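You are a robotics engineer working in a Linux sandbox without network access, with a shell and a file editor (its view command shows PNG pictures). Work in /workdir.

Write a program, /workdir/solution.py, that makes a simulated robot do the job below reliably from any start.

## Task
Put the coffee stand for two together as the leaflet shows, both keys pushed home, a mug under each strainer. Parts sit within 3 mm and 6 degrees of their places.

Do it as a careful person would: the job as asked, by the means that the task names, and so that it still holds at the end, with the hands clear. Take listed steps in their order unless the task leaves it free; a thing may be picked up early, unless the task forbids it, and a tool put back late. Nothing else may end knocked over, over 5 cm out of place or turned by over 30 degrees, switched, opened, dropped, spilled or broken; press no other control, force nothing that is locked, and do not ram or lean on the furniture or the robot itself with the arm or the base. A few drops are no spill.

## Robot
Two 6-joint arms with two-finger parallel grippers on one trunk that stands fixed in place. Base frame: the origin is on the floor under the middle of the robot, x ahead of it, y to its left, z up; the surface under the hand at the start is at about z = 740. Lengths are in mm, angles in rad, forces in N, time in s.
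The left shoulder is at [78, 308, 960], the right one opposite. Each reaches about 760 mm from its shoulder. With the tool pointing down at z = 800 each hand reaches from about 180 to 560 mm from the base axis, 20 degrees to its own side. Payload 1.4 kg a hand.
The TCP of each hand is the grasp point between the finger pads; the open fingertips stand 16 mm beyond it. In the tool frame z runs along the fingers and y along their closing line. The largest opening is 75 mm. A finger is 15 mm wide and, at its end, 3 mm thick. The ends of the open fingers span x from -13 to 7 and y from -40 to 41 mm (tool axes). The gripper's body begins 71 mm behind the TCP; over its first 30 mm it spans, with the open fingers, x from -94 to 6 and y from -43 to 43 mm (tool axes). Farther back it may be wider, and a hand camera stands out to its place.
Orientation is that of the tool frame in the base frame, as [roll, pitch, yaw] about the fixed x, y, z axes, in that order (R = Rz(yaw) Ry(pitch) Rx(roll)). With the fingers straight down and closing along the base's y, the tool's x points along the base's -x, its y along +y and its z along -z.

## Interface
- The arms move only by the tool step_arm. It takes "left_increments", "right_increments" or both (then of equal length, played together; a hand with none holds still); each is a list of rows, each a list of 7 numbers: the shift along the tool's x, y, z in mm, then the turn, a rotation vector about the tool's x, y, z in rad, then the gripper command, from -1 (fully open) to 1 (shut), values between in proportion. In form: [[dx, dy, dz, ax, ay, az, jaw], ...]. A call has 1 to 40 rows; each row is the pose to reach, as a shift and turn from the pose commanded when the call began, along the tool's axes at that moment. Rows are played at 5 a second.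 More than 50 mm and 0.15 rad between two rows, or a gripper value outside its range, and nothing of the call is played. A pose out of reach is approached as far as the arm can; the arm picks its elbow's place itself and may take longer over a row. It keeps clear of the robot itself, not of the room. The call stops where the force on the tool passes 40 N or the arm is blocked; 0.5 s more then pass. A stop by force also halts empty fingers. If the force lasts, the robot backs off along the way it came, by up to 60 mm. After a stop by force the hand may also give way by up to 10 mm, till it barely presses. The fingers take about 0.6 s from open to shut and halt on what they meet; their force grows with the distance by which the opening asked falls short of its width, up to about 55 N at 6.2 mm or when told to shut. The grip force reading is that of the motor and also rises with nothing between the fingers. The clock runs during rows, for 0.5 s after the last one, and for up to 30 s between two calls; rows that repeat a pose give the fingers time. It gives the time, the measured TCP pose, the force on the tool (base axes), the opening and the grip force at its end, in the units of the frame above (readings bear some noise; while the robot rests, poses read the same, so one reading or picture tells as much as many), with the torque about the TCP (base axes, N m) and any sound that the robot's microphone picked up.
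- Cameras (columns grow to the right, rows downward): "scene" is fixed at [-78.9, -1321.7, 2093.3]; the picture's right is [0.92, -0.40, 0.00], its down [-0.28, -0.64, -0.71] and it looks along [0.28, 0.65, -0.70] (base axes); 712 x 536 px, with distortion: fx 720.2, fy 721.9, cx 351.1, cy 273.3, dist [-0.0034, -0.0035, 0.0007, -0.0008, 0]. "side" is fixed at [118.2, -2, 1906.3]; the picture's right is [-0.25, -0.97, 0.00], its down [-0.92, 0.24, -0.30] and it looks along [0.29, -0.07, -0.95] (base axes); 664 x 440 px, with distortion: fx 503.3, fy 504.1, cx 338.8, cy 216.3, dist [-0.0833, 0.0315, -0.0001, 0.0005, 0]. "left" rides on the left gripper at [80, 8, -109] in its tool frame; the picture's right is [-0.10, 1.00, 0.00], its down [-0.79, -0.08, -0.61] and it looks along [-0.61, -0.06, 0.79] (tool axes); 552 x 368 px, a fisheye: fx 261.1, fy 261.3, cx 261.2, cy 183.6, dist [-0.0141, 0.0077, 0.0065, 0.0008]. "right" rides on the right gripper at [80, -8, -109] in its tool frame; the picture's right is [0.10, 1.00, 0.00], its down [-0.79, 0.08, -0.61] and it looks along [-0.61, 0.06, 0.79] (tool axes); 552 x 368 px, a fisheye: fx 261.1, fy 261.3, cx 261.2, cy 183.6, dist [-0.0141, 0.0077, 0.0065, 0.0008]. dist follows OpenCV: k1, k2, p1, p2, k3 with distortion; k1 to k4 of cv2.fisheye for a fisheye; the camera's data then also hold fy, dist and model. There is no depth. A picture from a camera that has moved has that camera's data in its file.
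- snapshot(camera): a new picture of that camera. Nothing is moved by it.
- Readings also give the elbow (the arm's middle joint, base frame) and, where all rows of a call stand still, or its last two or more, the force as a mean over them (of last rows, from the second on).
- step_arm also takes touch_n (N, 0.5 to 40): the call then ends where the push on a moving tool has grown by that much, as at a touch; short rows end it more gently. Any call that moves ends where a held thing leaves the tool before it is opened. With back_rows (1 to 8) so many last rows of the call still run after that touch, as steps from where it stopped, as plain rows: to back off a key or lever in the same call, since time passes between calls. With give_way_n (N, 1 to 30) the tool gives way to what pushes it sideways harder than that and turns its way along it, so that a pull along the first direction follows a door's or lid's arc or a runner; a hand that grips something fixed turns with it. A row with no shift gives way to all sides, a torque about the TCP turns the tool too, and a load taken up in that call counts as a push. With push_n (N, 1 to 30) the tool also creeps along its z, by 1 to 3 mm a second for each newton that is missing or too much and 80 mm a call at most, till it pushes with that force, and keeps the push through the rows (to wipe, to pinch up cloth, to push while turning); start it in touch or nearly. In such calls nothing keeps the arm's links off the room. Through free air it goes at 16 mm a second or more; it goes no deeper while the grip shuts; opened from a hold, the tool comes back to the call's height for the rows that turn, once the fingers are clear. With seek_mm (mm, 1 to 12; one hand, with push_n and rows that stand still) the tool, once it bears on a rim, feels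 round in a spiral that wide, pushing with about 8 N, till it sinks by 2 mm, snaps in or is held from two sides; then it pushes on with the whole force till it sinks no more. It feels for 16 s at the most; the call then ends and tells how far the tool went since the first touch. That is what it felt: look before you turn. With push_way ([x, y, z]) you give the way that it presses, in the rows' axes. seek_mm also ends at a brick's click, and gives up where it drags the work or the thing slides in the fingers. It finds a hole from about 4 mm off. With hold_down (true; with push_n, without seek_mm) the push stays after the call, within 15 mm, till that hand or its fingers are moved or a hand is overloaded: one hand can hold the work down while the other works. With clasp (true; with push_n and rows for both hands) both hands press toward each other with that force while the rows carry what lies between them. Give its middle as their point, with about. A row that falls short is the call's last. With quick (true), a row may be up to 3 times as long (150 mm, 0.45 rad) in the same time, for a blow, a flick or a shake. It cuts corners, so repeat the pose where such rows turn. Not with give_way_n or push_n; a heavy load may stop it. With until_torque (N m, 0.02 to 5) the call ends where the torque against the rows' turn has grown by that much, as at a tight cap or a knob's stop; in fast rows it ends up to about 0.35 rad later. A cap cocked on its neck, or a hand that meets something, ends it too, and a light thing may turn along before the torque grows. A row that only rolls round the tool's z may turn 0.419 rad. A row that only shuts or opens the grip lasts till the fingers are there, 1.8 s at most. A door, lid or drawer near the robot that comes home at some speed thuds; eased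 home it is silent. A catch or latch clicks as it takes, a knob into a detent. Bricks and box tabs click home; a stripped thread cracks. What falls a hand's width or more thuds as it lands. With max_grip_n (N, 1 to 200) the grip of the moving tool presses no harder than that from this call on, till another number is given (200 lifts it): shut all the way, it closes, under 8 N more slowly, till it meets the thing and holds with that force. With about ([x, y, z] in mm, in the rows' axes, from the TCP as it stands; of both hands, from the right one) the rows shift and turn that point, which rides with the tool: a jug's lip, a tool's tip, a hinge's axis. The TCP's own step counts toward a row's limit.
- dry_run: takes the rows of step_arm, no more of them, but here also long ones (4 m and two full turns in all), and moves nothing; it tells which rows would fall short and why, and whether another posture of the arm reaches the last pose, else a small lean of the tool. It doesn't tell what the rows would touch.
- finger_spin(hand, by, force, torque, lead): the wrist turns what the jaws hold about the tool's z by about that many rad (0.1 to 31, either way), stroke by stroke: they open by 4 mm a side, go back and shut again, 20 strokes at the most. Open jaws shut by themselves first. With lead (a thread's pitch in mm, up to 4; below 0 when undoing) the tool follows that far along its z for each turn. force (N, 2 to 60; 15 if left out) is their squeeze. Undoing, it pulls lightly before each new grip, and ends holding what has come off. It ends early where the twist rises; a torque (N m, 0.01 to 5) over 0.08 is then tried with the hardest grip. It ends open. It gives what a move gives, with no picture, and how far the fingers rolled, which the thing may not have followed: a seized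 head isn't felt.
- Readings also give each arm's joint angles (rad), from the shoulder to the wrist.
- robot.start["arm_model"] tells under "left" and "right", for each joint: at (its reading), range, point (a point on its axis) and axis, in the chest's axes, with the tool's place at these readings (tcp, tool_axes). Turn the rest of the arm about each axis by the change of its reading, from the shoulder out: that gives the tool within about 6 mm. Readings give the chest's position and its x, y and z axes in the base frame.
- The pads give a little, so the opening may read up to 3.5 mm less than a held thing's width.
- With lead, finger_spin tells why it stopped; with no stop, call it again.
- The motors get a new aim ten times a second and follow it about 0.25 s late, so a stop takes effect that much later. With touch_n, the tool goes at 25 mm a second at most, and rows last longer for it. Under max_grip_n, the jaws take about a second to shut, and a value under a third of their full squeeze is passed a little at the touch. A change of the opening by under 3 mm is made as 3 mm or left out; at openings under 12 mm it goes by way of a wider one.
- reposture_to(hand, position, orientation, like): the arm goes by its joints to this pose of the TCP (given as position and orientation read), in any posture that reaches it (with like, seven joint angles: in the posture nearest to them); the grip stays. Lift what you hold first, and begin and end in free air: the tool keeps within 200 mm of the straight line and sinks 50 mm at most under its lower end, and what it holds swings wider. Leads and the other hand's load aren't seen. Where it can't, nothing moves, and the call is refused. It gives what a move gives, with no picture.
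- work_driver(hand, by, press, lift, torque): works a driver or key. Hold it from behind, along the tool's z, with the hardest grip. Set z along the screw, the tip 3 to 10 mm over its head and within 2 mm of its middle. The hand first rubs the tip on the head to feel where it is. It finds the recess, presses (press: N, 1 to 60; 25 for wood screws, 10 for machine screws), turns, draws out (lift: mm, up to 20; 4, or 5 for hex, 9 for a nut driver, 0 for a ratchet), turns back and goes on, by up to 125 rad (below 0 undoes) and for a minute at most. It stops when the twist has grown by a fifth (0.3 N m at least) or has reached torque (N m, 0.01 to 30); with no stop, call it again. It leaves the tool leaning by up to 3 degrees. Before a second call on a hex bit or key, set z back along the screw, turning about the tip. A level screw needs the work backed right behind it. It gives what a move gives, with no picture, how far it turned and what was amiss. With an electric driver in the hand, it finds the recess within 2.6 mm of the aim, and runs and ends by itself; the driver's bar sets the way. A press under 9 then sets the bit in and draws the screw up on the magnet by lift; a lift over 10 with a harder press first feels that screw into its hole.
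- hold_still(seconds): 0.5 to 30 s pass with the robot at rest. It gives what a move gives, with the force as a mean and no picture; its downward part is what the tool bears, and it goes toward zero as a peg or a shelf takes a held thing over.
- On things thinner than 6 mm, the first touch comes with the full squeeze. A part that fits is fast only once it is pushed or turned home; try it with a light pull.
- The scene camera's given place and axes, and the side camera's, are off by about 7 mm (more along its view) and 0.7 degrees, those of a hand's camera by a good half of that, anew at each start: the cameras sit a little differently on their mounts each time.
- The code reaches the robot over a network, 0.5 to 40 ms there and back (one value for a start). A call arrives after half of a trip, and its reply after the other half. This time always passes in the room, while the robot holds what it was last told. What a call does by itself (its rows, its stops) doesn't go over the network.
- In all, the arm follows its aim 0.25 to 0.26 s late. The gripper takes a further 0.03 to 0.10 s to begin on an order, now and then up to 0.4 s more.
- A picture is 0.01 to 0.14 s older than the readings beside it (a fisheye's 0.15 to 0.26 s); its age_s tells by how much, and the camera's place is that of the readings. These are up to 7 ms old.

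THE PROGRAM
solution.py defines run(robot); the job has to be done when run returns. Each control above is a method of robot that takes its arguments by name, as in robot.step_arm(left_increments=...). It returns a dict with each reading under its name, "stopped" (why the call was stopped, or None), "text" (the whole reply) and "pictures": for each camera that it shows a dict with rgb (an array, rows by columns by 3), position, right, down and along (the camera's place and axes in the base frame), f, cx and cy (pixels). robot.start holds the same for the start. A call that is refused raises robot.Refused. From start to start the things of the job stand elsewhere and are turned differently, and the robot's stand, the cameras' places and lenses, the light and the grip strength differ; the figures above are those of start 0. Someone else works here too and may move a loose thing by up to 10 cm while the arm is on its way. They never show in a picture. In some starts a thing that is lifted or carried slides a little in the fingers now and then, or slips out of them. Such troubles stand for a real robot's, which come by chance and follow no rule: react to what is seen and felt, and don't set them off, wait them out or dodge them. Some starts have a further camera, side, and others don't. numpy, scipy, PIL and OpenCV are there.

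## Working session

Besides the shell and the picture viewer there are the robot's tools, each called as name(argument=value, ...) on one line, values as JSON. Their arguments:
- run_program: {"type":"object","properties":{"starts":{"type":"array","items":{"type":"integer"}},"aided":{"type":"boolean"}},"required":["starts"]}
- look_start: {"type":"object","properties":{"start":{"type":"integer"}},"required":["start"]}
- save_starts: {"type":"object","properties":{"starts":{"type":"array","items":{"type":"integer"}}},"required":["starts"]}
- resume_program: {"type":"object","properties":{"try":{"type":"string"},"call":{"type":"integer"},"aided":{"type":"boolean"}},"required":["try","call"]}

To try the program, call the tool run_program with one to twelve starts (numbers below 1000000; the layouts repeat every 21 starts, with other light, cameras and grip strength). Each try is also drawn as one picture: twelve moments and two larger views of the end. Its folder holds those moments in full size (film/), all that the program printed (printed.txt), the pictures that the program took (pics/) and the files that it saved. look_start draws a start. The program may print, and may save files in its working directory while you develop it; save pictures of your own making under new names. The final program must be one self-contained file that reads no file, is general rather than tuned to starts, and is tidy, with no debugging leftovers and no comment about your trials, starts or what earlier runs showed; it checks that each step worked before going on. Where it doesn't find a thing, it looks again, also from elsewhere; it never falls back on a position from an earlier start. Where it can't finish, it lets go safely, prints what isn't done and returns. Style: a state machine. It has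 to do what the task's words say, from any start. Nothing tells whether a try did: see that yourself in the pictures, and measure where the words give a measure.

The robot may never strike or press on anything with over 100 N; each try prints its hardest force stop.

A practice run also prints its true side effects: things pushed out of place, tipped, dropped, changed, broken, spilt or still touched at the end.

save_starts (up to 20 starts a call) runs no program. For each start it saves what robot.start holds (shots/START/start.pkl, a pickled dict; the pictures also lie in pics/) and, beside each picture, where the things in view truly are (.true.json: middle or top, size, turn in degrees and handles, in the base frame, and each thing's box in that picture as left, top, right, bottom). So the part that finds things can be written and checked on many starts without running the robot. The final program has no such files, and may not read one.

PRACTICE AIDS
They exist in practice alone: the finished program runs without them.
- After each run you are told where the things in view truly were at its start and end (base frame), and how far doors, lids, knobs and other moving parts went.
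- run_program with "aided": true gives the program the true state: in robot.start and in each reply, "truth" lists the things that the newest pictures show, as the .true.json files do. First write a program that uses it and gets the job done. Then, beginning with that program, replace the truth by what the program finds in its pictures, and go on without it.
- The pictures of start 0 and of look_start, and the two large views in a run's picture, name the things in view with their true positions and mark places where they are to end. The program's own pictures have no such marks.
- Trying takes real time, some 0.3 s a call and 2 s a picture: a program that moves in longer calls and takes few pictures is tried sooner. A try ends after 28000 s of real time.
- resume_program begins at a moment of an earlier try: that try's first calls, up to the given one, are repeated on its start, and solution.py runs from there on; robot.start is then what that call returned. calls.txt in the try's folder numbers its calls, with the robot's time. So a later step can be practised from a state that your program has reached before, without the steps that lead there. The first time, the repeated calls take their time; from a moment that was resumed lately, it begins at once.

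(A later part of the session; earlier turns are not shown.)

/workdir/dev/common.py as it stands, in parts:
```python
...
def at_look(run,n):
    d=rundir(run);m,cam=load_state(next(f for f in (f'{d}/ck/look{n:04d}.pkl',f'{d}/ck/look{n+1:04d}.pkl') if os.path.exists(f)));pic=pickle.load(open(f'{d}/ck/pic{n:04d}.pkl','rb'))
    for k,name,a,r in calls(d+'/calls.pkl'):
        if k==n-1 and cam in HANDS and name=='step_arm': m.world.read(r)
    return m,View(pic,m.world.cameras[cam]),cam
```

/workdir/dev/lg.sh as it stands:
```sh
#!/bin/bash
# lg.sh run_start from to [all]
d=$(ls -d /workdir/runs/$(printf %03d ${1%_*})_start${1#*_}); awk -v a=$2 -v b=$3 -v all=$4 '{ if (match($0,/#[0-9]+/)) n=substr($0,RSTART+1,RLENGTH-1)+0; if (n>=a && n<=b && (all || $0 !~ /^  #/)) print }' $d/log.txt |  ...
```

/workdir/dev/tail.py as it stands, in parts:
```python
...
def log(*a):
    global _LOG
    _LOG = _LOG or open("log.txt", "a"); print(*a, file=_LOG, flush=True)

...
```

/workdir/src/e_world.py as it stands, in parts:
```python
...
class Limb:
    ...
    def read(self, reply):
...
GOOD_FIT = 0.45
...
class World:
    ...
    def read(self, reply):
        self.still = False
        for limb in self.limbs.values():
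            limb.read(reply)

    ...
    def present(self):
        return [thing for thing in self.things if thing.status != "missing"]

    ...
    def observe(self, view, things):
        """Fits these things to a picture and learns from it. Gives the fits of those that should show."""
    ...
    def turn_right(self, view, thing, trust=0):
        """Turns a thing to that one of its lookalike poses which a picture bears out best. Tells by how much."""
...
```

```bash
cd /workdir; grep -nE "^(STATE|PLAN|TROUBLE|!!|Trace)" runs/019_start18/log.txt | sed -E 's/ +/ /g; s/real=[0-9]+ //' | cut -c1-170 | awk -F: '$1>450' | head -90; tail -30 runs/019_start18/printed.txt | cut -c1-200
```

```text
474:STATE #354 t=439 line_up mug
486:STATE #361 t=444 insert mug
517:STATE #387 t=464 release mug
525:STATE #394 t=472 check mug
538:STATE #402 t=486 choose mug
544:PLAN board 26.2s right w65 tcp[125.5 -6.3 12.2] z[ 0. 0.64 -0.77] > hand [ 384.7 -115. 998.8] cost 26.1
545:STATE #405 t=494 fetch board
567:STATE #424 t=522 carry board
572:PLAN board 8.7s right w65 tcp[125.5 -6.2 12.6] z[ 0.01 0.65 -0.76] > hand [306.2 2.4 997.8] cost 29.6
573:STATE #426 t=522 hand_over board
608:STATE #456 t=565 carry board
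613:PLAN board 9.3s left w18 tcp[-60.7 -46. 19.4] z[ 0.17 -0. -0.99] > stop [300. -82. 740.] cost 19.3
614:STATE #458 t=565 set_down board
643:STATE #482 t=594 choose board
649:PLAN board 9.9s None
650:PLAN key 1.6s None
651:PLAN key 0.2s None
652:PLAN post 3.2s left w50 tcp[ 12.5 0. 108.3] z[-0.98 0. 0.17] > stop [296.3 403.7 749. ] cost 7.2
653:STATE #485 t=601 fetch post
673:STATE #502 t=628 carry post
678:PLAN post 5.0s left w50 tcp[ 13.4 0. 107.9] z[-0.98 0. 0.18] > stop [285.9 208.8 749. ] cost 5.9
679:STATE #504 t=629 set_down post
710:PLAN post 0.2s left w50 tcp[ 12.4 0. 116.1] z[-0.91 0. -0.42] > seat [496.8 127.9 753.1] cost 2.4
711:STATE #530 t=656 fetch post
729:STATE #545 t=669 carry post
734:PLAN post 0.0s left w50 tcp[ 12.6 0. 115. ] z[-0.91 0. -0.41] > seat [497. 127.9 753.1] cost 1.1
735:STATE #547 t=670 bring post
749:STATE #556 t=685 line_up post
758:STATE #560 t=687 insert post
786:STATE #583 t=703 release post
795:STATE #591 t=713 check post
800:STATE #593 t=714 choose post
808:PLAN post 3.0s left w50 tcp[ 12.5 0. 108.3] z[-0.98 0. 0.17] > stop [272.4 451.7 749. ] cost 7.4
809:STATE #598 t=726 fetch post
827:STATE #613 t=743 carry post
832:PLAN post 1.8s left w50 tcp[ 13.3 0.1 106.9] z[-0.98 0. 0.18] > stop [236.5 122.1 749. ] cost 6.5
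833:STATE #615 t=743 set_down post
864:PLAN post 0.3s left w50 tcp[ 11.5 0. 118.2] z[-0.82 0. -0.57] > seat [ 499.7 -121.9 753. ] cost 2.5
865:STATE #641 t=770 fetch post
883:STATE #656 t=783 carry post
888:PLAN post 0.0s left w50 tcp[ 12. -0. 118.3] z[-0.83 0. -0.56] > seat [ 499.7 -121.8 753. ] cost 1.4
889:STATE #658 t=784 bring post
904:STATE #668 t=805 line_up post
915:STATE #674 t=808 insert post
947:STATE #701 t=828 release post
956:STATE #709 t=838 check post
969:STATE #717 t=853 choose post
975:PLAN board 1.8s left w65 tcp[-125.5 -1.5 20. ] z[ 0. 0. -1.] > hand [ 382.2 -4.9 1075.5] cost 12.0
976:STATE #720 t=860 fetch board
995:STATE #736 t=878 carry board
1000:PLAN board 0.5s left w65 tcp[-125.5 -1.4 19.8] z[-0. 0. -1.] > hand [ 382.2 -116.3 997.8] cost 9.0
1001:STATE #738 t=878 hand_over board
1034:STATE #766 t=917 carry board
1039:PLAN board 0.1s right w40 tcp[ 0.3 -3. 15.7] z[ 0. 0.88 -0.47] > seat [498.7 3.5 948. ] cost 0.9
1040:STATE #768 t=917 bring board
1057:STATE #780 t=936 line_up board
1068:STATE #786 t=939 insert board
1078:STATE #791 t=950 line_up board
1096:!! stopped in row 2 (right hand): the arm was blocked (hand on something outside); the commanded pose is now the measured one | right joints allow a turn about the t
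1097:TROUBLE the right arm was stopped
1098:STATE #808 t=965 recover board
1099:STATE #808 t=965 carry board
1107:PLAN board 1.2s right w40 tcp[-0.5 3.9 12.1] z[ 0. -0.85 -0.53] > hand [ 385.7 -2.9 1077.2] cost 10.4
1108:STATE #811 t=965 hand_over board
1123:TROUBLE the board isn't where it was
1124:STATE #821 t=989 recover board
1125:STATE #821 t=989 carry board
1129:PLAN board 0.1s right w40 tcp[-0.5 -1.7 13.4] z[ 0.01 0.85 -0.53] > seat [498.6 3.5 948. ] cost 2.9
1130:STATE #822 t=989 bring board
1147:STATE #834 t=1013 line_up board
1157:STATE #839 t=1016 insert board
1176:STATE #857 t=1035 line_up board
1187:STATE #863 t=1038 insert board
1207:STATE #882 t=1058 line_up board
1217:STATE #887 t=1061 insert board
1238:STATE #907 t=1081 line_up board
1249:STATE #913 t=1085 insert board
1269:STATE #932 t=1104 line_up board
1279:STATE #937 t=1107 insert board
1304:STATE #961 t=1130 line_up board
1314:STATE #966 t=1133 insert board
1339:STATE #990 t=1156 line_up board
1343:TROUBLE the board doesn't go into its seat
1344:STATE #993 t=1159 recover board
1345:STATE #993 t=1159 carry board
1353:PLAN board 0.1s right w40 tcp[ 0.2 -2.4 13.9] z[ 0.01 0.85 -0.52] > seat [498.6 3.5 948. ] cost 4.9
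1354:STATE #996 t=1159 bring board
1371:STATE #1008 t=1180 line_up board
1381:STATE #1013 t=1182 insert board
1400:STATE #1031 t=1201 line_up board
Trouble: the right arm was stopped
Trouble: the board isn't where it was
Trouble: the board doesn't go into its seat
Trouble: the board doesn't go into its seat
Trouble: the board doesn't go into its seat
Trouble: the board doesn't go into its seat
Trouble: row 2 steps farther than a row can; nothing moved
Trouble: row 2 steps farther than a row can; nothing moved
Trouble: row 2 steps farther than a row can; nothing moved
Trouble: row 2 steps farther than a row can; nothing moved
Not done: key, crest, strainer, strainer
```

```bash
cd /workdir; W=210 dev/lg.sh 19_18 770 810 all | sed -E 's/ sd \[[^]]*\]//' ; python3 dev/t_drive.py 19_18 780 808 | cut -c1-170
```

```text
 #770 922.7 r n2 d[-7.3 6. 1.8] p[501.6 -4.1 1012.4] F[3.7 3.9 0.2] g37.6 58.3 
 #771 923.6 r n2 d[2.1 -1.2 -0.] p[500.7 -4. 1009.3] F[1.8 0.5 -0.7] g37.6 59.0 
 #772 924.5 r n2 d[-0.1 -1.3 -0.6] p[500.9 -4.5 1008.8] F[0.9 1.1 -0.9] g37.6 58.2 
 #773 925.5 r n2 d[-0.4 -1. -0.9] p[499.3 -5.5 1007.1] F[3.7 2.8 -1.6] g37.6 58.5 
 #774 926.4 r n2 d[-1.9 -0.3 -0.5] p[500.1 -6.9 1007.6] F[3.6 6.4 -1.] g37.6 58.4 
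 #775 927.1 r n1 d[0. 0. 0.] p[499.5 -6.3 1007.4] F[0.5 1.1 -1.9] g37.6 58.6 
LOOK #776 right 1.9s boa:0.92/502 pos:0.76/189 pos:0.81/159 lea:0.56/78 | 
 board held in base [0.2 0. 260.6 -0.2 -0.2 0.1] off grasp [-7.6 -0.4 -2.9 -0. -2.2 0.4]
 TRUTH [-0. -1. 269.] yaw 0.0 tilt 2 est-truth [0.2 1. -1.4] base [495.0, 0.0] -90.0
 #777 931.3 l n15 d[-18.8 -196.3 -23.8] p[369.5 380. 1035.8] F[-3.1 -2.2 -3.] g75.0 0.0 
 #778 934.9 l n15 d[-194. -191.2 59.8] p[454.4 120.1 1088.] F[4.3 0.8 1.9] g75.0 0.0 
 #779 935.6 l n1 d[0. 0. 0.] p[454.5 120.2 1087.8] F[-0.1 1. 0.5] g75.0 0.0 
LOOK #780 left 1.8s boa:0.79/294 pos:0.83/15 | 
 board held in base [0.7 -0.6 261.4 0.7 -0.2 0.1] off grasp [-7.8 -0. -2. -0. -1.3 0.4]
 TRUTH [1. -1. 270.] yaw 0.0 tilt 2 est-truth [-0.3 0.3 -1.6] base [495.0, 0.0] -90.0
STATE #780 t=936 real=1237 line_up board
 #781 936.6 r n1 d[5.9 0.9 4.2] p[500.2 -6.1 1007.2] F[2.4 2.8 0.5] g37.6 58.5 
 #782 937.6 r n2 d[4. 0.4 2.4] p[499.1 -4.8 1002.2] F[0.1 0.7 -0.7] g37.6 59.1 
 #783 938.5 r n2 d[0.6 -0.6 1.4] p[499.6 -5.6 999.8] F[-0.2 -0.2 -1.2] g37.6 59.2 
 #784 939.2 r n1 d[0. 0. 0.] p[499.6 -5.6 999.7] F[-0.1 0. -1.5] g37.6 59.2 
LOOK #785 right 2.4s boa:0.92/523 pos:0.73/204 pos:0.78/173 lea:0.66/81 | 
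 board held in base [-0.4 -0.9 253.1 -0. -1.1 -179.7] off grasp [-10.1 -0.1 1.6 -157.3 0.5 -87.4]
 TRUTH [-1. -1. 262.] yaw 0.0 tilt 1 est-truth [0.6 0.2 -1.9] base [495.0, 0.0] -90.0
LOOK #786 left 1.5s boa:0.76/286 pos:0.92/17 | 
 board held in base [-0.6 -1. 253.4 0.2 -0.4 -179.6] off grasp [-9.8 0.1 1.6 -156.9 0.7 -88.]
 TRUTH [-1. -1. 262.] yaw 0.0 tilt 1 est-truth [0.3 0. -1.6] base [495.0, 0.0] -90.0
STATE #786 t=939 real=1244 insert board
 #787 947.9 r n36 d[106. -9. 95.1] p[524.2 -56.1 857.3] F[1.7 -5.6 0.7] g37.6 58.9 
 #788 948.9 r n2 d[0. 0. 0.] p[527.1 -54.7 854.2] F[7.2 -2.1 0.1] g37.6 59.0 
 #789 949.6 r n1 d[0. 0. 0.] p[531.6 -52.3 862.] F[2.9 -4. 0.5] g37.6 58.4 
LOOK #790 right 2.5s boa:0.47/255 bas:0.21/260 pos:0.60/148 dis:0.24/103 mug:0.25/89 mug:0.26/45 pos:0.16/44 key:0.26/39 dis:0.25/39 cre:0.43/20 | board~10
 board held in base [51.9 44.1 113.4 44.4 -4.5 -44.2] off grasp [-9.7 0. 2. -156.2 0.3 -89.2]
 TRUTH [45.6 18.6 138.] yaw 131.0 tilt 45 est-truth [4. 21.3 -19.6] base [520.0, -4.0] -83.0
LOOK #791 left 2.2s boa:0.39/51 mug:0.17/47 bas:0.18/27 str:0.51/15 | 
 board held in base [51.9 44.2 113.4 44.4 -4.5 -44.2] off grasp [-9.6 0. 2. -156.2 0.3 -89.2]
 TRUTH [46.5 17.5 137.] yaw 132.0 tilt 45 est-truth [3.1 22.5 -18.5] base [520.0, -4.0] -83.0
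STATE #791 t=950 real=1262 line_up board
 #792 951.4 r n1 d[-1.7 -1.9 -2.9] p[542.4 -47. 881.4] F[-5.2 -7.7 1.8] g37.6 58.7 
 #793 952.1 r n1 d[-0.3 2.1 7.5] p[542.8 -45.3 883.2] F[-4.7 -8.8 4.7] g37.6 59.0 
 #794 952.8 r n1 d[-0.5 1.9 7.] p[542.8 -44.6 880.7] F[-2.5 -6.6 6.5] g37.6 59.1 
 #795 953.6 r n1 d[-2. 0.1 4.4] p[547.2 -41. 892.6] F[-2.6 -6.7 10.2] g37.6 58.8 
 #796 954.4 r n1 d[-0.7 3.2 11.4] p[551.3 -40.1 906.3] F[-3.5 -7.2 14.2] g37.6 59.0 
 #797 955.4 r n2 d[0.7 7.3 20.7] p[534.5 -47.1 872.5] F[-3.7 -8.1 12.3] g37.6 59.2 
 #798 956.1 r n1 d[-6.3 -3.7 -0.2] p[537.8 -44.3 881.2] F[-1.7 -11.4 15.2] g37.6 59.0 
 #799 956.8 r n1 d[-5.1 -0.9 6.5] p[546.4 -40.6 901.2] F[-3.4 -10.2 18.4] g37.6 59.0 
 #800 957.7 r n2 d[-2.1 5.8 21.2] p[532.6 -45.7 871.] F[-1.2 -12.6 16.5] g37.6 59.3 
 #801 958.5 r n1 d[-8. -3.6 3.4] p[534. -43.2 874.7] F[-1.4 -14.4 18.6] g37.6 59.1 
 #802 959.3 r n1 d[-6.3 -1.2 7.8] p[532.9 -43.1 874.8] F[-0.9 -16.8 18.8] g37.6 58.7 
 #803 960.0 r n1 d[-6.7 -0.5 10.4] p[526.9 -44.6 861.1] F[0.9 -17.4 17.9] g37.6 58.5 
 #804 960.7 r n1 d[-9.6 -4.3 3.9] p[528.8 -41.6 860.8] F[2.1 -16.8 15.8] g37.6 59.6 
 #805 961.4 r n1 d[-8.4 -2.8 6.4] p[529.2 -24.7 866.6] F[0.8 -17.1 18.5] g37.6 58.8 
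 #806 962.4 r n1 d[1.2 3.6 8.8] p[532.7 -24.3 875.3] F[-0.7 -18.8 19.6] g37.6 59.4 
 #807 963.3 r n2 d[1.9 7.4 18.7] p[532.5 -24. 872.2] F[-1.1 -19.5 23.3] g37.6 58.5 
 #808 964.6 r n2 d[1.3 7.6 20.4] p[517. -40.5 870.4] F[-4.5 -3.1 3.6] g37.6 59.1 
!! stopped in row 2 (right hand): the arm was blocked (hand on something outside); the commanded pose is now the measured one | right joints allow a turn about the tool's z of: [0.0, 0.0] stops so far: 1 stoppe
TROUBLE the right arm was stopped
STATE #808 t=965 real=1289 recover board
STATE #808 t=965 real=1289 carry board
 #809 965.4 r n1 d[0. 0. 0.] p[518.9 -40.5 872.7] F[-0.7 0.1 1.1] g37.6 58.7 
LOOK #810 right 2.8s boa:0.29/212 bas:0.16/151 mug:0.19/158 pos:0.11/148 dis:0.14/100 dis:0.23/59 pos:0.26/46 key:0.22/40 cre:0.26/28 mug:0.22/27 | 
 board held in base [39.7 30.1 123.4 43.5 -7.4 -46.8] off grasp [-9.6 0. 2. -156.2 0.3 -89.2]
 TRUTH [52.8 -5.4 128.] yaw 126.0 tilt 41 est-truth [-15.8 31.5 0.5] base [515.0, 13.0] -82.0
780 snapshot  ba(0.0,0.0) po(-125.0,0.0) po(125.0,-0.0) bo(1.0,-1.0,1010) ke(-451.0,-137.0,750) ke(-148.0,-168.0,750)
781 r 1 j0 g37.6 f58.5 [  6.1   5.2 251.2] [-2.8  2.4  0.5]  ba(0.0,0.0) po(-125.0,0.0) po(125.0,-0.0) bo(0.0,0.0,1009) ke(-451.0,-137.0,750) ke(-148.0,-168.0,750)
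782 r 2 j0 g37.6 f59.1 [  4.8   4.1 246.2] [-0.7  0.1 -0.7]  ba(0.0,0.0) po(-125.0,0.0) po(125.0,-0.0) bo(-1.0,-1.0,1004) ke(-451.0,-137.0,750) ke(-148.0,-168.0,750)
783 r 2 j0 g37.6 f59.2 [  5.6   4.6 243.8] [ 0.2 -0.2 -1.2]  ba(0.0,0.0) po(-125.0,0.0) po(125.0,-0.0) bo(-1.0,-1.0,1002) ke(-451.0,-137.0,750) ke(-148.0,-168.0,750)
784 r 1 j0 g37.6 f59.2 [  5.6   4.6 243.7] [-0.  -0.1 -1.5]  ba(0.0,0.0) po(-125.0,0.0) po(125.0,-0.0) bo(-1.0,-1.0,1002) ke(-451.0,-137.0,750) ke(-148.0,-168.0,750)
785 snapshot  ba(0.0,0.0) po(-125.0,0.0) po(125.0,-0.0) bo(-1.0,-1.0,1002) ke(-451.0,-137.0,750) ke(-148.0,-168.0,750)
786 snapshot  ba(0.0,0.0) po(-125.0,0.0) po(125.0,-0.0) bo(-1.0,-1.0,1002) ke(-451.0,-137.0,750) ke(-148.0,-168.0,750)
787 r 36 j0 g37.6 f58.9 [ 56.1  29.2 101.3] [5.6 1.7 0.7]  ba(4.0,26.0) po(-125.0,48.0) po(119.0,80.0) bo(48.0,49.0,879) ke(-451.0,-137.0,750) ke(-148.0,-168.0,750)
788 r 2 j0 g37.6 f59.0 [54.7 32.1 98.2] [2.1 7.2 0.1]  ba(4.0,26.0) po(-125.0,48.0) po(120.0,79.0) bo(47.0,51.0,878) ke(-451.0,-137.0,750) ke(-148.0,-168.0,750)
789 r 1 j0 g37.6 f58.4 [ 52.3  36.6 106. ] [4.  2.9 0.5]  ba(4.0,25.0) po(-125.0,48.0) po(120.0,79.0) bo(47.0,49.0,878) ke(-451.0,-137.0,750) ke(-148.0,-168.0,750)
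790 snapshot  ba(4.0,25.0) po(-125.0,48.0) po(120.0,79.0) bo(47.0,49.0,878) ke(-451.0,-137.0,750) ke(-148.0,-168.0,750)
791 snapshot  ba(4.0,25.0) po(-125.0,47.0) po(120.0,78.0) bo(48.0,48.0,877) ke(-451.0,-137.0,750) ke(-148.0,-168.0,750)
792 r 1 j0 g37.6 f58.7 [ 47.   47.4 125.4] [ 7.7 -5.2  1.8]  ba(4.0,25.0) po(-124.0,46.0) po(120.0,78.0) bo(49.0,46.0,877) ke(-451.0,-137.0,750) ke(-148.0,-168.0,750)
793 r 1 j0 g37.6 f59.0 [ 45.3  47.8 127.2] [ 8.8 -4.7  4.7]  ba(4.0,25.0) po(-125.0,48.0) po(119.0,79.0) bo(47.0,48.0,879) ke(-451.0,-137.0,750) ke(-148.0,-168.0,750)
794 r 1 j0 g37.6 f59.1 [ 44.6  47.8 124.7] [ 6.6 -2.5  6.5]  ba(4.0,26.0) po(-125.0,50.0) po(119.0,81.0) bo(44.0,51.0,880) ke(-451.0,-137.0,750) ke(-148.0,-168.0,750)
795 r 1 j0 g37.6 f58.8 [ 41.   52.2 136.6] [ 6.7 -2.6 10.2]  ba(4.0,26.0) po(-125.0,52.0) po(119.0,83.0) bo(42.0,53.0,881) ke(-451.0,-137.0,750) ke(-148.0,-168.0,750)
796 r 1 j0 g37.6 f59.0 [ 40.1  56.3 150.3] [ 7.2 -3.5 14.2]  ba(4.0,26.0) po(-125.0,53.0) po(119.0,84.0) bo(45.0,50.0,875) ke(-451.0,-137.0,750) ke(-148.0,-168.0,750)
797 r 2 j0 g37.6 f59.2 [ 47.1  39.5 116.5] [ 8.1 -3.7 12.3]  ba(4.0,26.0) po(-125.0,53.0) po(119.0,84.0) bo(45.0,49.0,875) ke(-451.0,-137.0,750) ke(-148.0,-168.0,750)
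798 r 1 j0 g37.6 f59.0 [ 44.3  42.8 125.2] [11.4 -1.7 15.2]  ba(4.0,26.0) po(-125.0,52.0) po(119.0,83.0) bo(45.0,49.0,875) ke(-451.0,-137.0,750) ke(-148.0,-168.0,750)
799 r 1 j0 g37.6 f59.0 [ 40.6  51.4 145.2] [10.2 -3.4 18.4]  ba(4.0,27.0) po(-126.0,54.0) po(118.0,84.0) bo(45.0,50.0,875) ke(-451.0,-137.0,750) ke(-148.0,-168.0,750)
800 r 2 j0 g37.6 f59.3 [ 45.7  37.6 115. ] [12.6 -1.2 16.5]  ba(4.0,26.0) po(-126.0,53.0) po(118.0,84.0) bo(45.0,50.0,875) ke(-451.0,-137.0,750) ke(-148.0,-168.0,750)
801 r 1 j0 g37.6 f59.1 [ 43.2  39.  118.7] [14.4 -1.4 18.6]  ba(4.0,26.0) po(-126.0,53.0) po(118.0,84.0) bo(43.0,50.0,875) ke(-451.0,-137.0,750) ke(-148.0,-168.0,750)
802 r 1 j0 g37.6 f58.7 [ 43.1  37.9 118.8] [16.8 -0.9 18.8]  ba(3.0,27.0) po(-126.0,54.0) po(118.0,84.0) bo(43.0,51.0,875) ke(-451.0,-137.0,750) ke(-148.0,-168.0,750)
803 r 1 j0 g37.6 f58.5 [ 44.6  31.9 105.1] [17.4  0.9 17.9]  ba(3.0,26.0) po(-126.0,52.0) po(118.0,83.0) bo(43.0,50.0,875) ke(-451.0,-137.0,750) ke(-148.0,-168.0,750)
804 r 1 j0 g37.6 f59.6 [ 41.6  33.8 104.8] [16.8  2.1 15.8]  ba(3.0,26.0) po(-126.0,50.0) po(119.0,80.0) bo(41.0,48.0,875) ke(-451.0,-137.0,750) ke(-148.0,-168.0,750)
805 r 1 j0 g37.6 f58.8 [ 24.7  34.2 110.6] [17.1  0.8 18.5]  ba(-12.0,23.0) po(-141.0,45.0) po(103.0,77.0) bo(26.0,44.0,875) ke(-451.0,-137.0,750) ke(-148.0,-168.0,750)
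806 r 1 j0 g37.6 f59.4 [ 24.3  37.7 119.3] [18.8 -0.7 19.6]  ba(-13.0,23.0) po(-142.0,45.0) po(102.0,77.0) bo(29.0,43.0,873) ke(-451.0,-137.0,750) ke(-148.0,-168.0,750)
807 r 2 j0 g37.6 f58.5 [ 24.   37.5 116.2] [19.5 -1.1 23.3]  ba(-13.0,22.0) po(-141.0,43.0) po(102.0,75.0) bo(29.0,42.0,872) ke(-451.0,-137.0,750) ke(-148.0,-168.0,750)
808 r 2 j0 g37.6 f59.1 [ 40.5  22.  114.4] [ 3.1 -4.5  3.6]  ba(-13.0,20.0) po(-140.0,31.0) po(104.0,64.0) bo(41.0,21.0,868) ke(-451.0,-137.0,750) ke(-148.0,-168.0,750)
```

```bash
cd /workdir; python3 dev/zoom.py 2 700 19_18:776,785; cat dev/lib.py | head -70
```

```text
import glob,json,pickle,time,sys,os
for _f in sorted(glob.glob('/workdir/src/[a-y]_*.py'))+['/workdir/dev/tail.py','/workdir/dev/common.py']: exec(compile(open(_f).read(),_f,'exec'))
```

View /workdir/tmp/a.png

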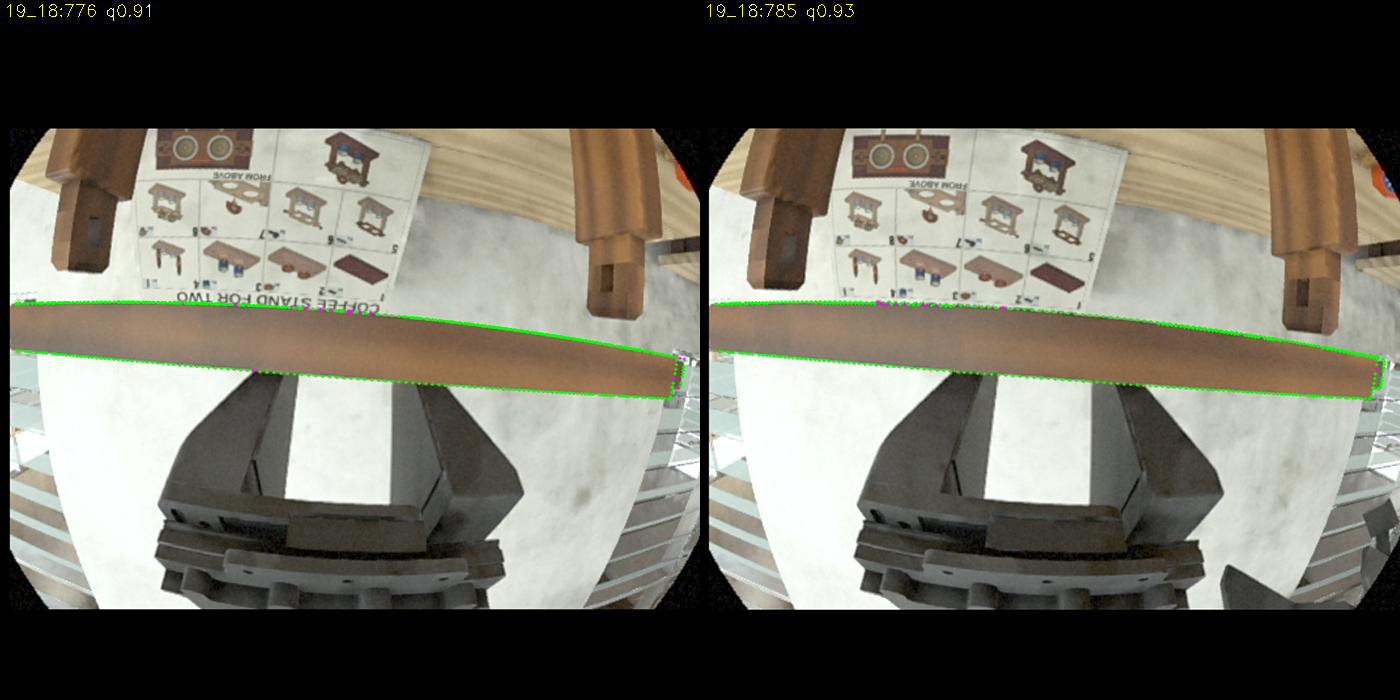

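```bash
cd /workdir; cat dev/common.py | cut -c1-220 | head -60; cat dev/zoom.py | cut -c1-200
```

```text
import glob,json,pickle,time,sys,os
np.set_printoptions(precision=2, suppress=True, linewidth=170)
NAMES={'stand base':'base','top board':'board','wooden key':'key','painted crest':'crest','drip dish':'dish','blue enamel mug':'mug','strainer cone':'strainer','stand post':'post'}
SH=dict(base=BASE,board=BOARD,key=KEY,crest=CREST,dish=DISH,mug=MUG,strainer=STRAINER,post=POST)
def truthpose(t):
    k=NAMES[t['name']];c=np.array(t['centre'],float);R=turn(Z,t['yaw'])
    if k=='post' and t['tilt']>45: R=R@turn(Y,-90);return k,pose(c)@R@shift(z=-117)
    p=(pose(c)@R@pose(-np.array({'mug':[11,0,0],'strainer':[0,-22,0]}.get(k,[0,0,0]))));p[2,3]=t['foot_top_z'][0]
    return k,p
def truth(i):
    th={}
    for f in glob.glob(f'/workdir/shots/{i}/pics/*.true.json'):
        for t in json.load(open(f))['things']: th[(t['name'],tuple(t['centre']))]=t
    out=[truthpose(t) for k,t in sorted(th.items()) if k[0] in NAMES]
    if 'base' not in dict(out):
        c=dict(out)['crest'];out.append(('base',c@shift(-85,-380,-4)@turn(Z,-90)))
    return out
def bright(rgb,sc=2): return cv2.resize(np.ascontiguousarray((255*(rgb/230).clip(0,1)**.7).astype('uint8')[...,::-1]),None,fx=sc,fy=sc,interpolation=cv2.INTER_CUBIC)
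def overlay(world,view,fits,sc=2,things=None):
    im=bright(view.rgb,sc);bl=world.blockers(view.frame);C=inverse(view.frame.pose)
    for t in things or fits:
        e=visible_edges(view,t.shape,C@t.pose,bl(t),3);u=view.pixels(carry(C@t.pose,e.points));f=fits.get(t);col=(255,255,0) if f is None else (0,255,0) if f.quality>GOOD_FIT else (255,0,255)
        for a in u: cv2.circle(im,tuple(np.round(((a+.5)*sc-.5)*16).astype(int)),7,col,-1,cv2.LINE_AA,4)
        if f and len(u): cv2.putText(im,f'{f.quality:.2f}',tuple((u.mean(0)*sc).astype(int)),0,.45,(0,255,255),1)
    return im
def sheet(ims,cols,f='/workdir/tmp/a.png'):
    ims=[cv2.resize(i,ims[0].shape[1::-1]) for i in ims]
    while len(ims)%cols: ims.append(ims[0]*0)
    cv2.imwrite(f,np.vstack([np.hstack(ims[i:i+cols]) for i in range(0,len(ims),cols)]))
def deg(t): return np.r_[t[:3],np.degrees(t[3:])]
def true_world(i):
    w,B=_true_world(i);fill(w.used,loft(*[t.points for t in w.present()]),1);return w,B
def _true_world(i):
    s=pickle.load(open(f'/workdir/shots/{i}/start.pkl','rb'));w=World(s);tr=truth(i);B=dict(tr)['base']
    def add(k,sh,M,st='loose'): t=w.add(k,sh);t.put(st,M,spread(.3,.1));return t
    for k,M in tr: add(k,SH[k],M,'fixed' if k=='base' else 'loose')
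    add('battens',BATTENS,B,'fixed');add('leaflet',LEAFLET,B@shift(0,280,0),'fixed')
    a,b=[t.pose for t in w.named('strainer')];add('rack',RACK,pose((a[:3,3]+b[:3,3])/2-[0,0,27],a[:3,:3]),'fixed')
    add('holder',HOLDER,dict(tr)['crest']@shift(z=-4),'fixed')
    q=carry(inverse(B),np.c_[PLAN.reshape(-1,2),np.zeros(PLAN.size//2)]);w.table=((abs(q[:,0])<700)&(q[:,1]>-350)&(q[:,1]<500)).reshape(PLAN.shape[:2]).astype('uint8')
    return w,B
def tooltxt(w,hand,T):
    a,r=w.limbs[hand].linkage.reach(T);return f'p{np.degrees(np.arccos(-T[2,2])):.0f}r{r:.2f}'
def ballname(b,n):
    nf=len(FINGER_BALLS)
    return 'fing%.0f'%FINGER_BALLS[b,2] if b<nf else 'palm' if b<nf+12 else 'motor' if b<nf+15 else 'stalk' if b<nf+19 else 'cam' if b==nf+19 else 'upper' if b<n-10 else 'fore' if b<n-3 else 'wrist'
def why(w,p,placed,way,top=4,things=None,G=None):
    G=G or p.kind.grasps;things=things or [t for t in w.present() if t is not p];sc=Scene(things);out=[]
    for hand in HANDS:
        L=w.limbs[hand].linkage;st=[(0,0),(1,0),(.4,0)]
        T=np.array([pose(s*np.array(way,float))@placed@G.tools@shift(z=-b) for s,b in st]);A,R=L.reach(T)
        ok=np.flatnonzero(R.min(0)>0.05)
        if not len(ok): print('   ',hand,'no IK, best room %.2f'%R.min(0).max(),R[:,R.min(0).argmax()]);continue
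        Bs=np.array([place_balls(L.stance,arm_balls(hand,A[k,ok],hand_balls(hand,(G.widths if s else G.openings)[ok]))) for k,(s,b) in enumerate(st)])
        C=sc.clearance(Bs);C[...,:len(FINGER_BALLS)]-=1.5;C[...,len(FINGER_BALLS):]-=6
        for j in np.argsort(-C.min((0,2)))[:top]:
            k,b=np.unravel_index(C[:,j].argmin(),C[:,j].shape);ball=Bs[k,j,b]
            d={t.name:t.shape.distance(carry(inverse(t.pose),ball[None,:3]))[0] for t in things};d['table']=ball[2]-TABLE;d['trunk']=TRUNK.distance(ball[None,:3])[0]
            print('   ',hand,len(ok),'w%.0f'%G.widths[ok[j]],'tcp',G.tools[ok[j],:3,3].round(),'z',T[0,ok[j],:3,2].round(2),'J',np.degrees(A[0,ok[j]]).round(),'room %.2f'%R[:,ok[j]].min(),'clear %.1f'%C[k,j,b],st[k],ball
def advance(w,B,upto):
# zoom.py cols size run:n[,n][:part] ... -> tmp/a.png ; refits with the current code
exec(open('/workdir/dev/lib.py').read())
cols,S=int(sys.argv[1]),int(sys.argv[2]);ims=[]
for a in sys.argv[3:]:
    r,ns,*nm=a.split(':')
    for n in ns.split(','):
        m,v,cam=at_look(r,int(n));w=m.world
        fits=w.observe(v,[t for t in w.present() if t.shape.clear])
        p=max([t for t in fits if t.name==nm[0]],key=lambda t:fits[t].points) if nm else m.part
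        C=inverse(v.frame.pose);e=visible_edges(v,p.shape,C@p.pose,w.blockers(v.frame)(p),3);u,nr,_=v.project(e,C@p.pose)
        off,fd=v.nearest_edges(u,nr,1.0)
        c=(u.max(0)+u.min(0))/2;h=np.ptp(u,axis=0).max()/2+12;k=S/(2*h)
        M=np.array([[k,0,S/2-k*c[0]],[0,k,S/2-k*c[1]]])
        im=cv2.warpAffine(np.ascontiguousarray((255*(v.rgb/np.percentile(v.rgb,98)).clip(0,1)**.6).astype('uint8')[...,::-1]),M,(S,S),flags=cv2.INTER_CUBIC)
        if not os.environ.get('RAW'):
          for x,f in zip(u,fd): cv2.circle(im,tuple(np.round((M@np.r_[x,1])*16).astype(int)),16,(0,255,0) if f>.45 else (255,0,255),-1,cv2.LINE_AA,4)
        cv2.putText(im,f'{r}:{n} q{fits[p].quality:.2f}' if p in fits else 'nofit',(4,16),0,.55,(0,255,255),1);ims.append(im)
sheet(ims,cols)
```

```bash
cd /workdir; export OMP_NUM_THREADS=1; cat > dev/t_turn.py <<'EOF'
# t_turn.py name run_start.. : evidence of each look for the part's turn
exec(open('/workdir/dev/lib.py').read())
import re
nm=sys.argv[1]
for a in sys.argv[2:]:
    r,s=a.split('_');d=f'/workdir/runs/{int(r):03d}_start{s}';out=[];part=None
    for l in open(d+'/log.txt'):
        m=re.match(r'STATE #\d+ \S+ \S+ \w+ ?(\w*)',l)
        if m: part=m[1]
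        m=re.match(r'LOOK #(\d+) (left|right)',l)
        if m and part==nm:
            M,v,cam=at_look(a,int(m[1]));w=M.world;p=M.part
            if p.status not in('loose','held'): continue
            fits=w.observe(v,[t for t in w.present() if t.shape.clear])
            if p in fits and fits[p].quality>GOOD_FIT: out.append(f"{m[1]}{p.status[0]}:{w.turn_right(v,p,1000)-1000:.0f}")
            if len(out)>22: break
    print(a,' '.join(out))
EOF
(python3 dev/t_turn.py board 19_18 19_1 19_9 19_3 & python3 dev/t_turn.py key 19_17 19_1 19_2 ; python3 dev/t_turn.py mug 19_5 19_2 ; wait)
```

```text
19_17 599l:108 614h:110 620h:79 623h:28 627h:51 628h:12 645h:39 684l:92 698h:75 701h:94 722l:92 728l:84 742h:98 746h:93 768l:104 771l:99 785h:97 789h:103 810l:87 813l:91 827h:102 832h:78 837h:24
19_1 758l:87 772h:71 776h:73 799l:127 806l:109 821h:133 827h:88 832h:65 837h:74 838h:37 854h:52 855h:8 897l:97 912h:83 917h:80 921h:56 925h:73 926h:38 936h:83 937h:-5
19_2 1185l:132 1199h:101 1203h:82 1207h:58 1211h:65 1212h:26 1226h:-1 1264l:78 1279h:77 1283h:86 1306l:100 1313l:104 1327h:143 1332h:96 1337h:64 1341h:57 1342h:50 1353h:61 1354h:21
19_18 408l:41 426h:37 431h:38 436h:40 458h:38 461h:41 482l:41 724l:49 738h:59 743h:41 748h:56 768h:-19 776h:-20 780h:13 785h:-38 786h:-12 790h:-1 811h:-0 817h:-0 821h:-26 822h:0 830h:-0 834h:17
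19_1 641l:47 662h:79 668h:71 673h:28 695h:-12 701h:-4 706h:4 710h:-4 711h:11 739h:-0 740h:18
19_9 625l:20 641h:14 645h:15 650h:18 671h:-10 676h:-19 680h:0 684h:-10 685h:1 710h:-11 711h:5
19_3 468l:37 486h:37 490h:37 494h:67 515h:47 518h:80 539l:57 818l:43 832h:45 838h:44 842h:-3 846h:44 847h:-1 874h:44 875h:18
19_5 176l:70 190h:108 195h:95 199h:-1 204h:96 205h:15 231h:90 232h:26 253l:68 268h:83 273h:90 276h:39 280h:93 281h:35 311h:86 312h:19 319h:92 320h:39 346h:85 347h:23 353h:92 354h:41 384h:90
19_2 282l:24 296h:60 300h:57 304h:25 309h:42 310h:34 336h:59 337h:45 358l:58 375h:96 379h:70 382h:40 386h:56 387h:48 415h:76 416h:43 423h:71 424h:52 450h:82 451h:46 458h:73 459h:47 486h:66
```

```bash
cd /workdir; grep -nE "^(STATE|PLAN|TROUBLE|!!|Trace)" runs/019_start18/log.txt | sed -E 's/ +/ /g; s/real=[0-9]+ //' | cut -c1-170 | tail -42
```

```text
2428:STATE #1828 t=1990 fetch key
2432:STATE #1831 t=1998 recover key
2433:STATE #1831 t=1998 choose key
2438:STATE #1833 t=2000 locate key
2446:STATE #1838 t=2006 choose key
2452:PLAN key 1.1s right w24 tcp[-21.6 5.1 18.7] z[ 0.48 -0.43 -0.77] > seat [ 534.1 -125.3 962.4] cost 8.4
2453:STATE #1841 t=2010 fetch key
2454:STATE #1841 t=2010 recover key
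2455:STATE #1841 t=2010 choose key
2460:STATE #1843 t=2013 locate key
2467:STATE #1847 t=2018 choose key
2473:PLAN key 1.1s right w24 tcp[-18.4 5. 24.3] z[ 0.24 -0.35 -0.91] > seat [ 534.1 -125.3 962.4] cost 8.4
2474:STATE #1850 t=2023 fetch key
2476:STATE #1851 t=2025 recover key
2477:STATE #1851 t=2025 choose key
2482:STATE #1853 t=2027 locate key
2489:STATE #1857 t=2033 choose key
2495:PLAN key 1.1s right w24 tcp[-18.4 5. 24.3] z[ 0.24 -0.35 -0.91] > seat [ 534.1 -125.4 962.4] cost 10.4
2496:STATE #1860 t=2037 fetch key
2516:STATE #1877 t=2057 carry key
2530:PLAN key 0.0s right w24 tcp[-19.7 6.9 22.5] z[ 0.24 -0.31 -0.92] > seat [ 534. -125.4 962.4] cost 10.4
2531:STATE #1884 t=2068 bring key
2547:STATE #1895 t=2084 line_up key
2565:STATE #1908 t=2094 insert key
2580:STATE #1918 t=2101 line_up key
2597:STATE #1930 t=2110 insert key
2608:STATE #1936 t=2114 line_up key
2626:STATE #1949 t=2124 insert key
2637:STATE #1955 t=2128 line_up key
2655:STATE #1968 t=2138 insert key
2666:STATE #1974 t=2142 line_up key
2684:STATE #1987 t=2152 insert key
2722:STATE #2016 t=2187 line_up key
2734:STATE #2025 t=2194 insert key
2748:STATE #2036 t=2202 release key
2750:!! None | right joints allow a turn about the tool's z of: [2.793, -1.396] heard: thud stops so far: 1
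2758:STATE #2044 t=2212 drive key
2831:STATE #2110 t=2288 check key
2855:STATE #2125 t=2312 drive key
2870:!! None | right joints allow a turn about the tool's z of: [1.745, -2.269] heard: thud stops so far: 1
2926:STATE #2188 t=2388 check key
2949:STATE #2202 t=2410 give_up key
```

```bash
cd /workdir; grep -nE "^(STATE|PLAN|TROUBLE|!!|Trace)" runs/019_start17/log.txt | sed -E 's/ +/ /g; s/real=[0-9]+ //; s/^[0-9]+://; s/STATE //' | cut -c1-130 | awk '/key/{f=1} f' | sed -n '1,200p' | grep -vE "carry|choose|recover" | tail -75
```

```text
#810 t=976 fetch key
PLAN key 0.1s right w18 tcp[-14.5 0.1 22.5] z[-0.38 -0. -0.93] > seat [ 437.7 -397.6 961.7] cost 2.4
#827 t=988 bring key
#837 t=1009 line_up key
#842 t=1012 insert key
#858 t=1023 release key
!! None | right joints allow a turn about the tool's z of: [3.84, -0.349] heard: thud
#866 t=1033 drive key
#933 t=1120 check key
TROUBLE the key isn't in its seat
#947 t=1142 locate key
PLAN key 3.3s right w48 tcp[ -0. -13.9 2.8] z[0. 0.97 0.26] > hand [ 302.5 -119.6 998.7] cost 20.4
#955 t=1157 fetch key
PLAN key 7.4s right w48 tcp[ -0.3 -14.6 2.5] z[0. 0.95 0.33] > hand [ 304.2 -119. 999. ] cost 19.2
#974 t=1178 hand_over key
PLAN key 3.0s left w24 tcp[-13.8 1.3 23.7] z[-0.04 -0.04 -1. ] > stop [342. 56. 740.] cost 8.6
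#1001 t=1218 set_down key
PLAN key 0.4s right w18 tcp[-14. 0. 21.9] z[-0.34 0. -0.94] > seat [ 438.1 -398.1 961.6] cost 3.6
#1028 t=1250 fetch key
PLAN key 2.8s right w18 tcp[-11.9 -0.1 22.3] z[-0.37 -0. -0.93] > stop [ 246. -502. 740.] cost 7.1
#1050 t=1279 set_down key
PLAN key 0.5s right w18 tcp[-14. 0. 21.9] z[-0.34 0. -0.94] > seat [ 438.2 -398.1 961.6] cost 3.5
#1076 t=1316 fetch key
PLAN key 1.0s right w18 tcp[-14.3 -0.1 22.1] z[-0.37 0. -0.93] > seat [ 438.2 -398.1 961.6] cost 2.5
#1094 t=1330 bring key
#1104 t=1351 line_up key
#1109 t=1353 insert key
#1122 t=1363 release key
!! None | right joints allow a turn about the tool's z of: [3.665, -0.349] heard: thud
#1130 t=1373 drive key
!! None | right joints allow a turn about the tool's z of: [2.269, -1.92] heard: thud
#1196 t=1457 check key
TROUBLE the key isn't in its seat
#1211 t=1480 locate key
PLAN key 1.2s left w48 tcp[ -0. -11.6 8.6] z[ 0. 0.98 -0.17] > hand [ 387.5 3.4 1074.3] cost 15.8
#1228 t=1532 fetch key
PLAN key 2.2s left w48 tcp[ -0.2 -10.6 10.9] z[ 0. 0.98 -0.2 ] > hand [ 386.2 5.6 1074.5] cost 11.5
#1246 t=1551 hand_over key
TROUBLE the key keeps changing hands
PLAN key 7.3s left w48 tcp[ -0.2 -11.1 11.4] z[ 0.01 0.98 -0.2 ] > hand [ 382.2 2.5 1070.6] cost 14.3
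#1247 t=1551 hand_over key
PLAN key 6.4s right w18 tcp[-7.5 0.1 15.1] z[-0.77 -0. -0.64] > hand [ 296.2 8.9 1082.7] cost 20.9
#1274 t=1590 hand_over key
PLAN key 2.9s left w48 tcp[-0.1 4.9 -7.9] z[-0.01 -0.25 0.97] > hand [ 297.7 -100.3 1080.8] cost 11.2
#1301 t=1630 hand_over key
PLAN key 0.0s right w18 tcp[-9.6 0.1 18.2] z[-0.65 -0. -0.76] > seat [ 438.2 -398.1 961.6] cost 2.5
#1328 t=1662 bring key
#1338 t=1681 line_up key
#1344 t=1684 insert key
#1362 t=1698 release key
#1369 t=1706 drive key
#1392 t=1746 check key
#1396 t=1750 inspect key
#1410 t=1782 reopen key
#1410 t=1782 check key
TROUBLE the key isn't in its seat
#1426 t=1807 locate key
#1440 t=1830 reopen key
#1440 t=1830 check key
PLAN key 3.3s right w20 tcp[-10. 9.3 10. ] z[-0.42 -0.91 0. ] > hand [ 306.3 1.4 1072.4] cost 19.4
#1447 t=1840 fetch key
PLAN key 3.5s right w20 tcp[-9.9 10.2 9.9] z[-0.41 -0.91 0. ] > hand [ 309.6 112.9 1080. ] cost 14.1
#1466 t=1859 hand_over key
PLAN key 8.5s None
TROUBLE no way on with the key
PLAN key 6.5s None
TROUBLE no way on with the key
PLAN key 5.9s None
TROUBLE no way on with the key
PLAN key 6.4s None
TROUBLE no way on with the key
PLAN key 7.4s None
TROUBLE no way on with the key
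#1499 t=1902 give_up key
!! None | left joints allow a turn about the tool's z of: [0.175, -3.491] heard: thud
```

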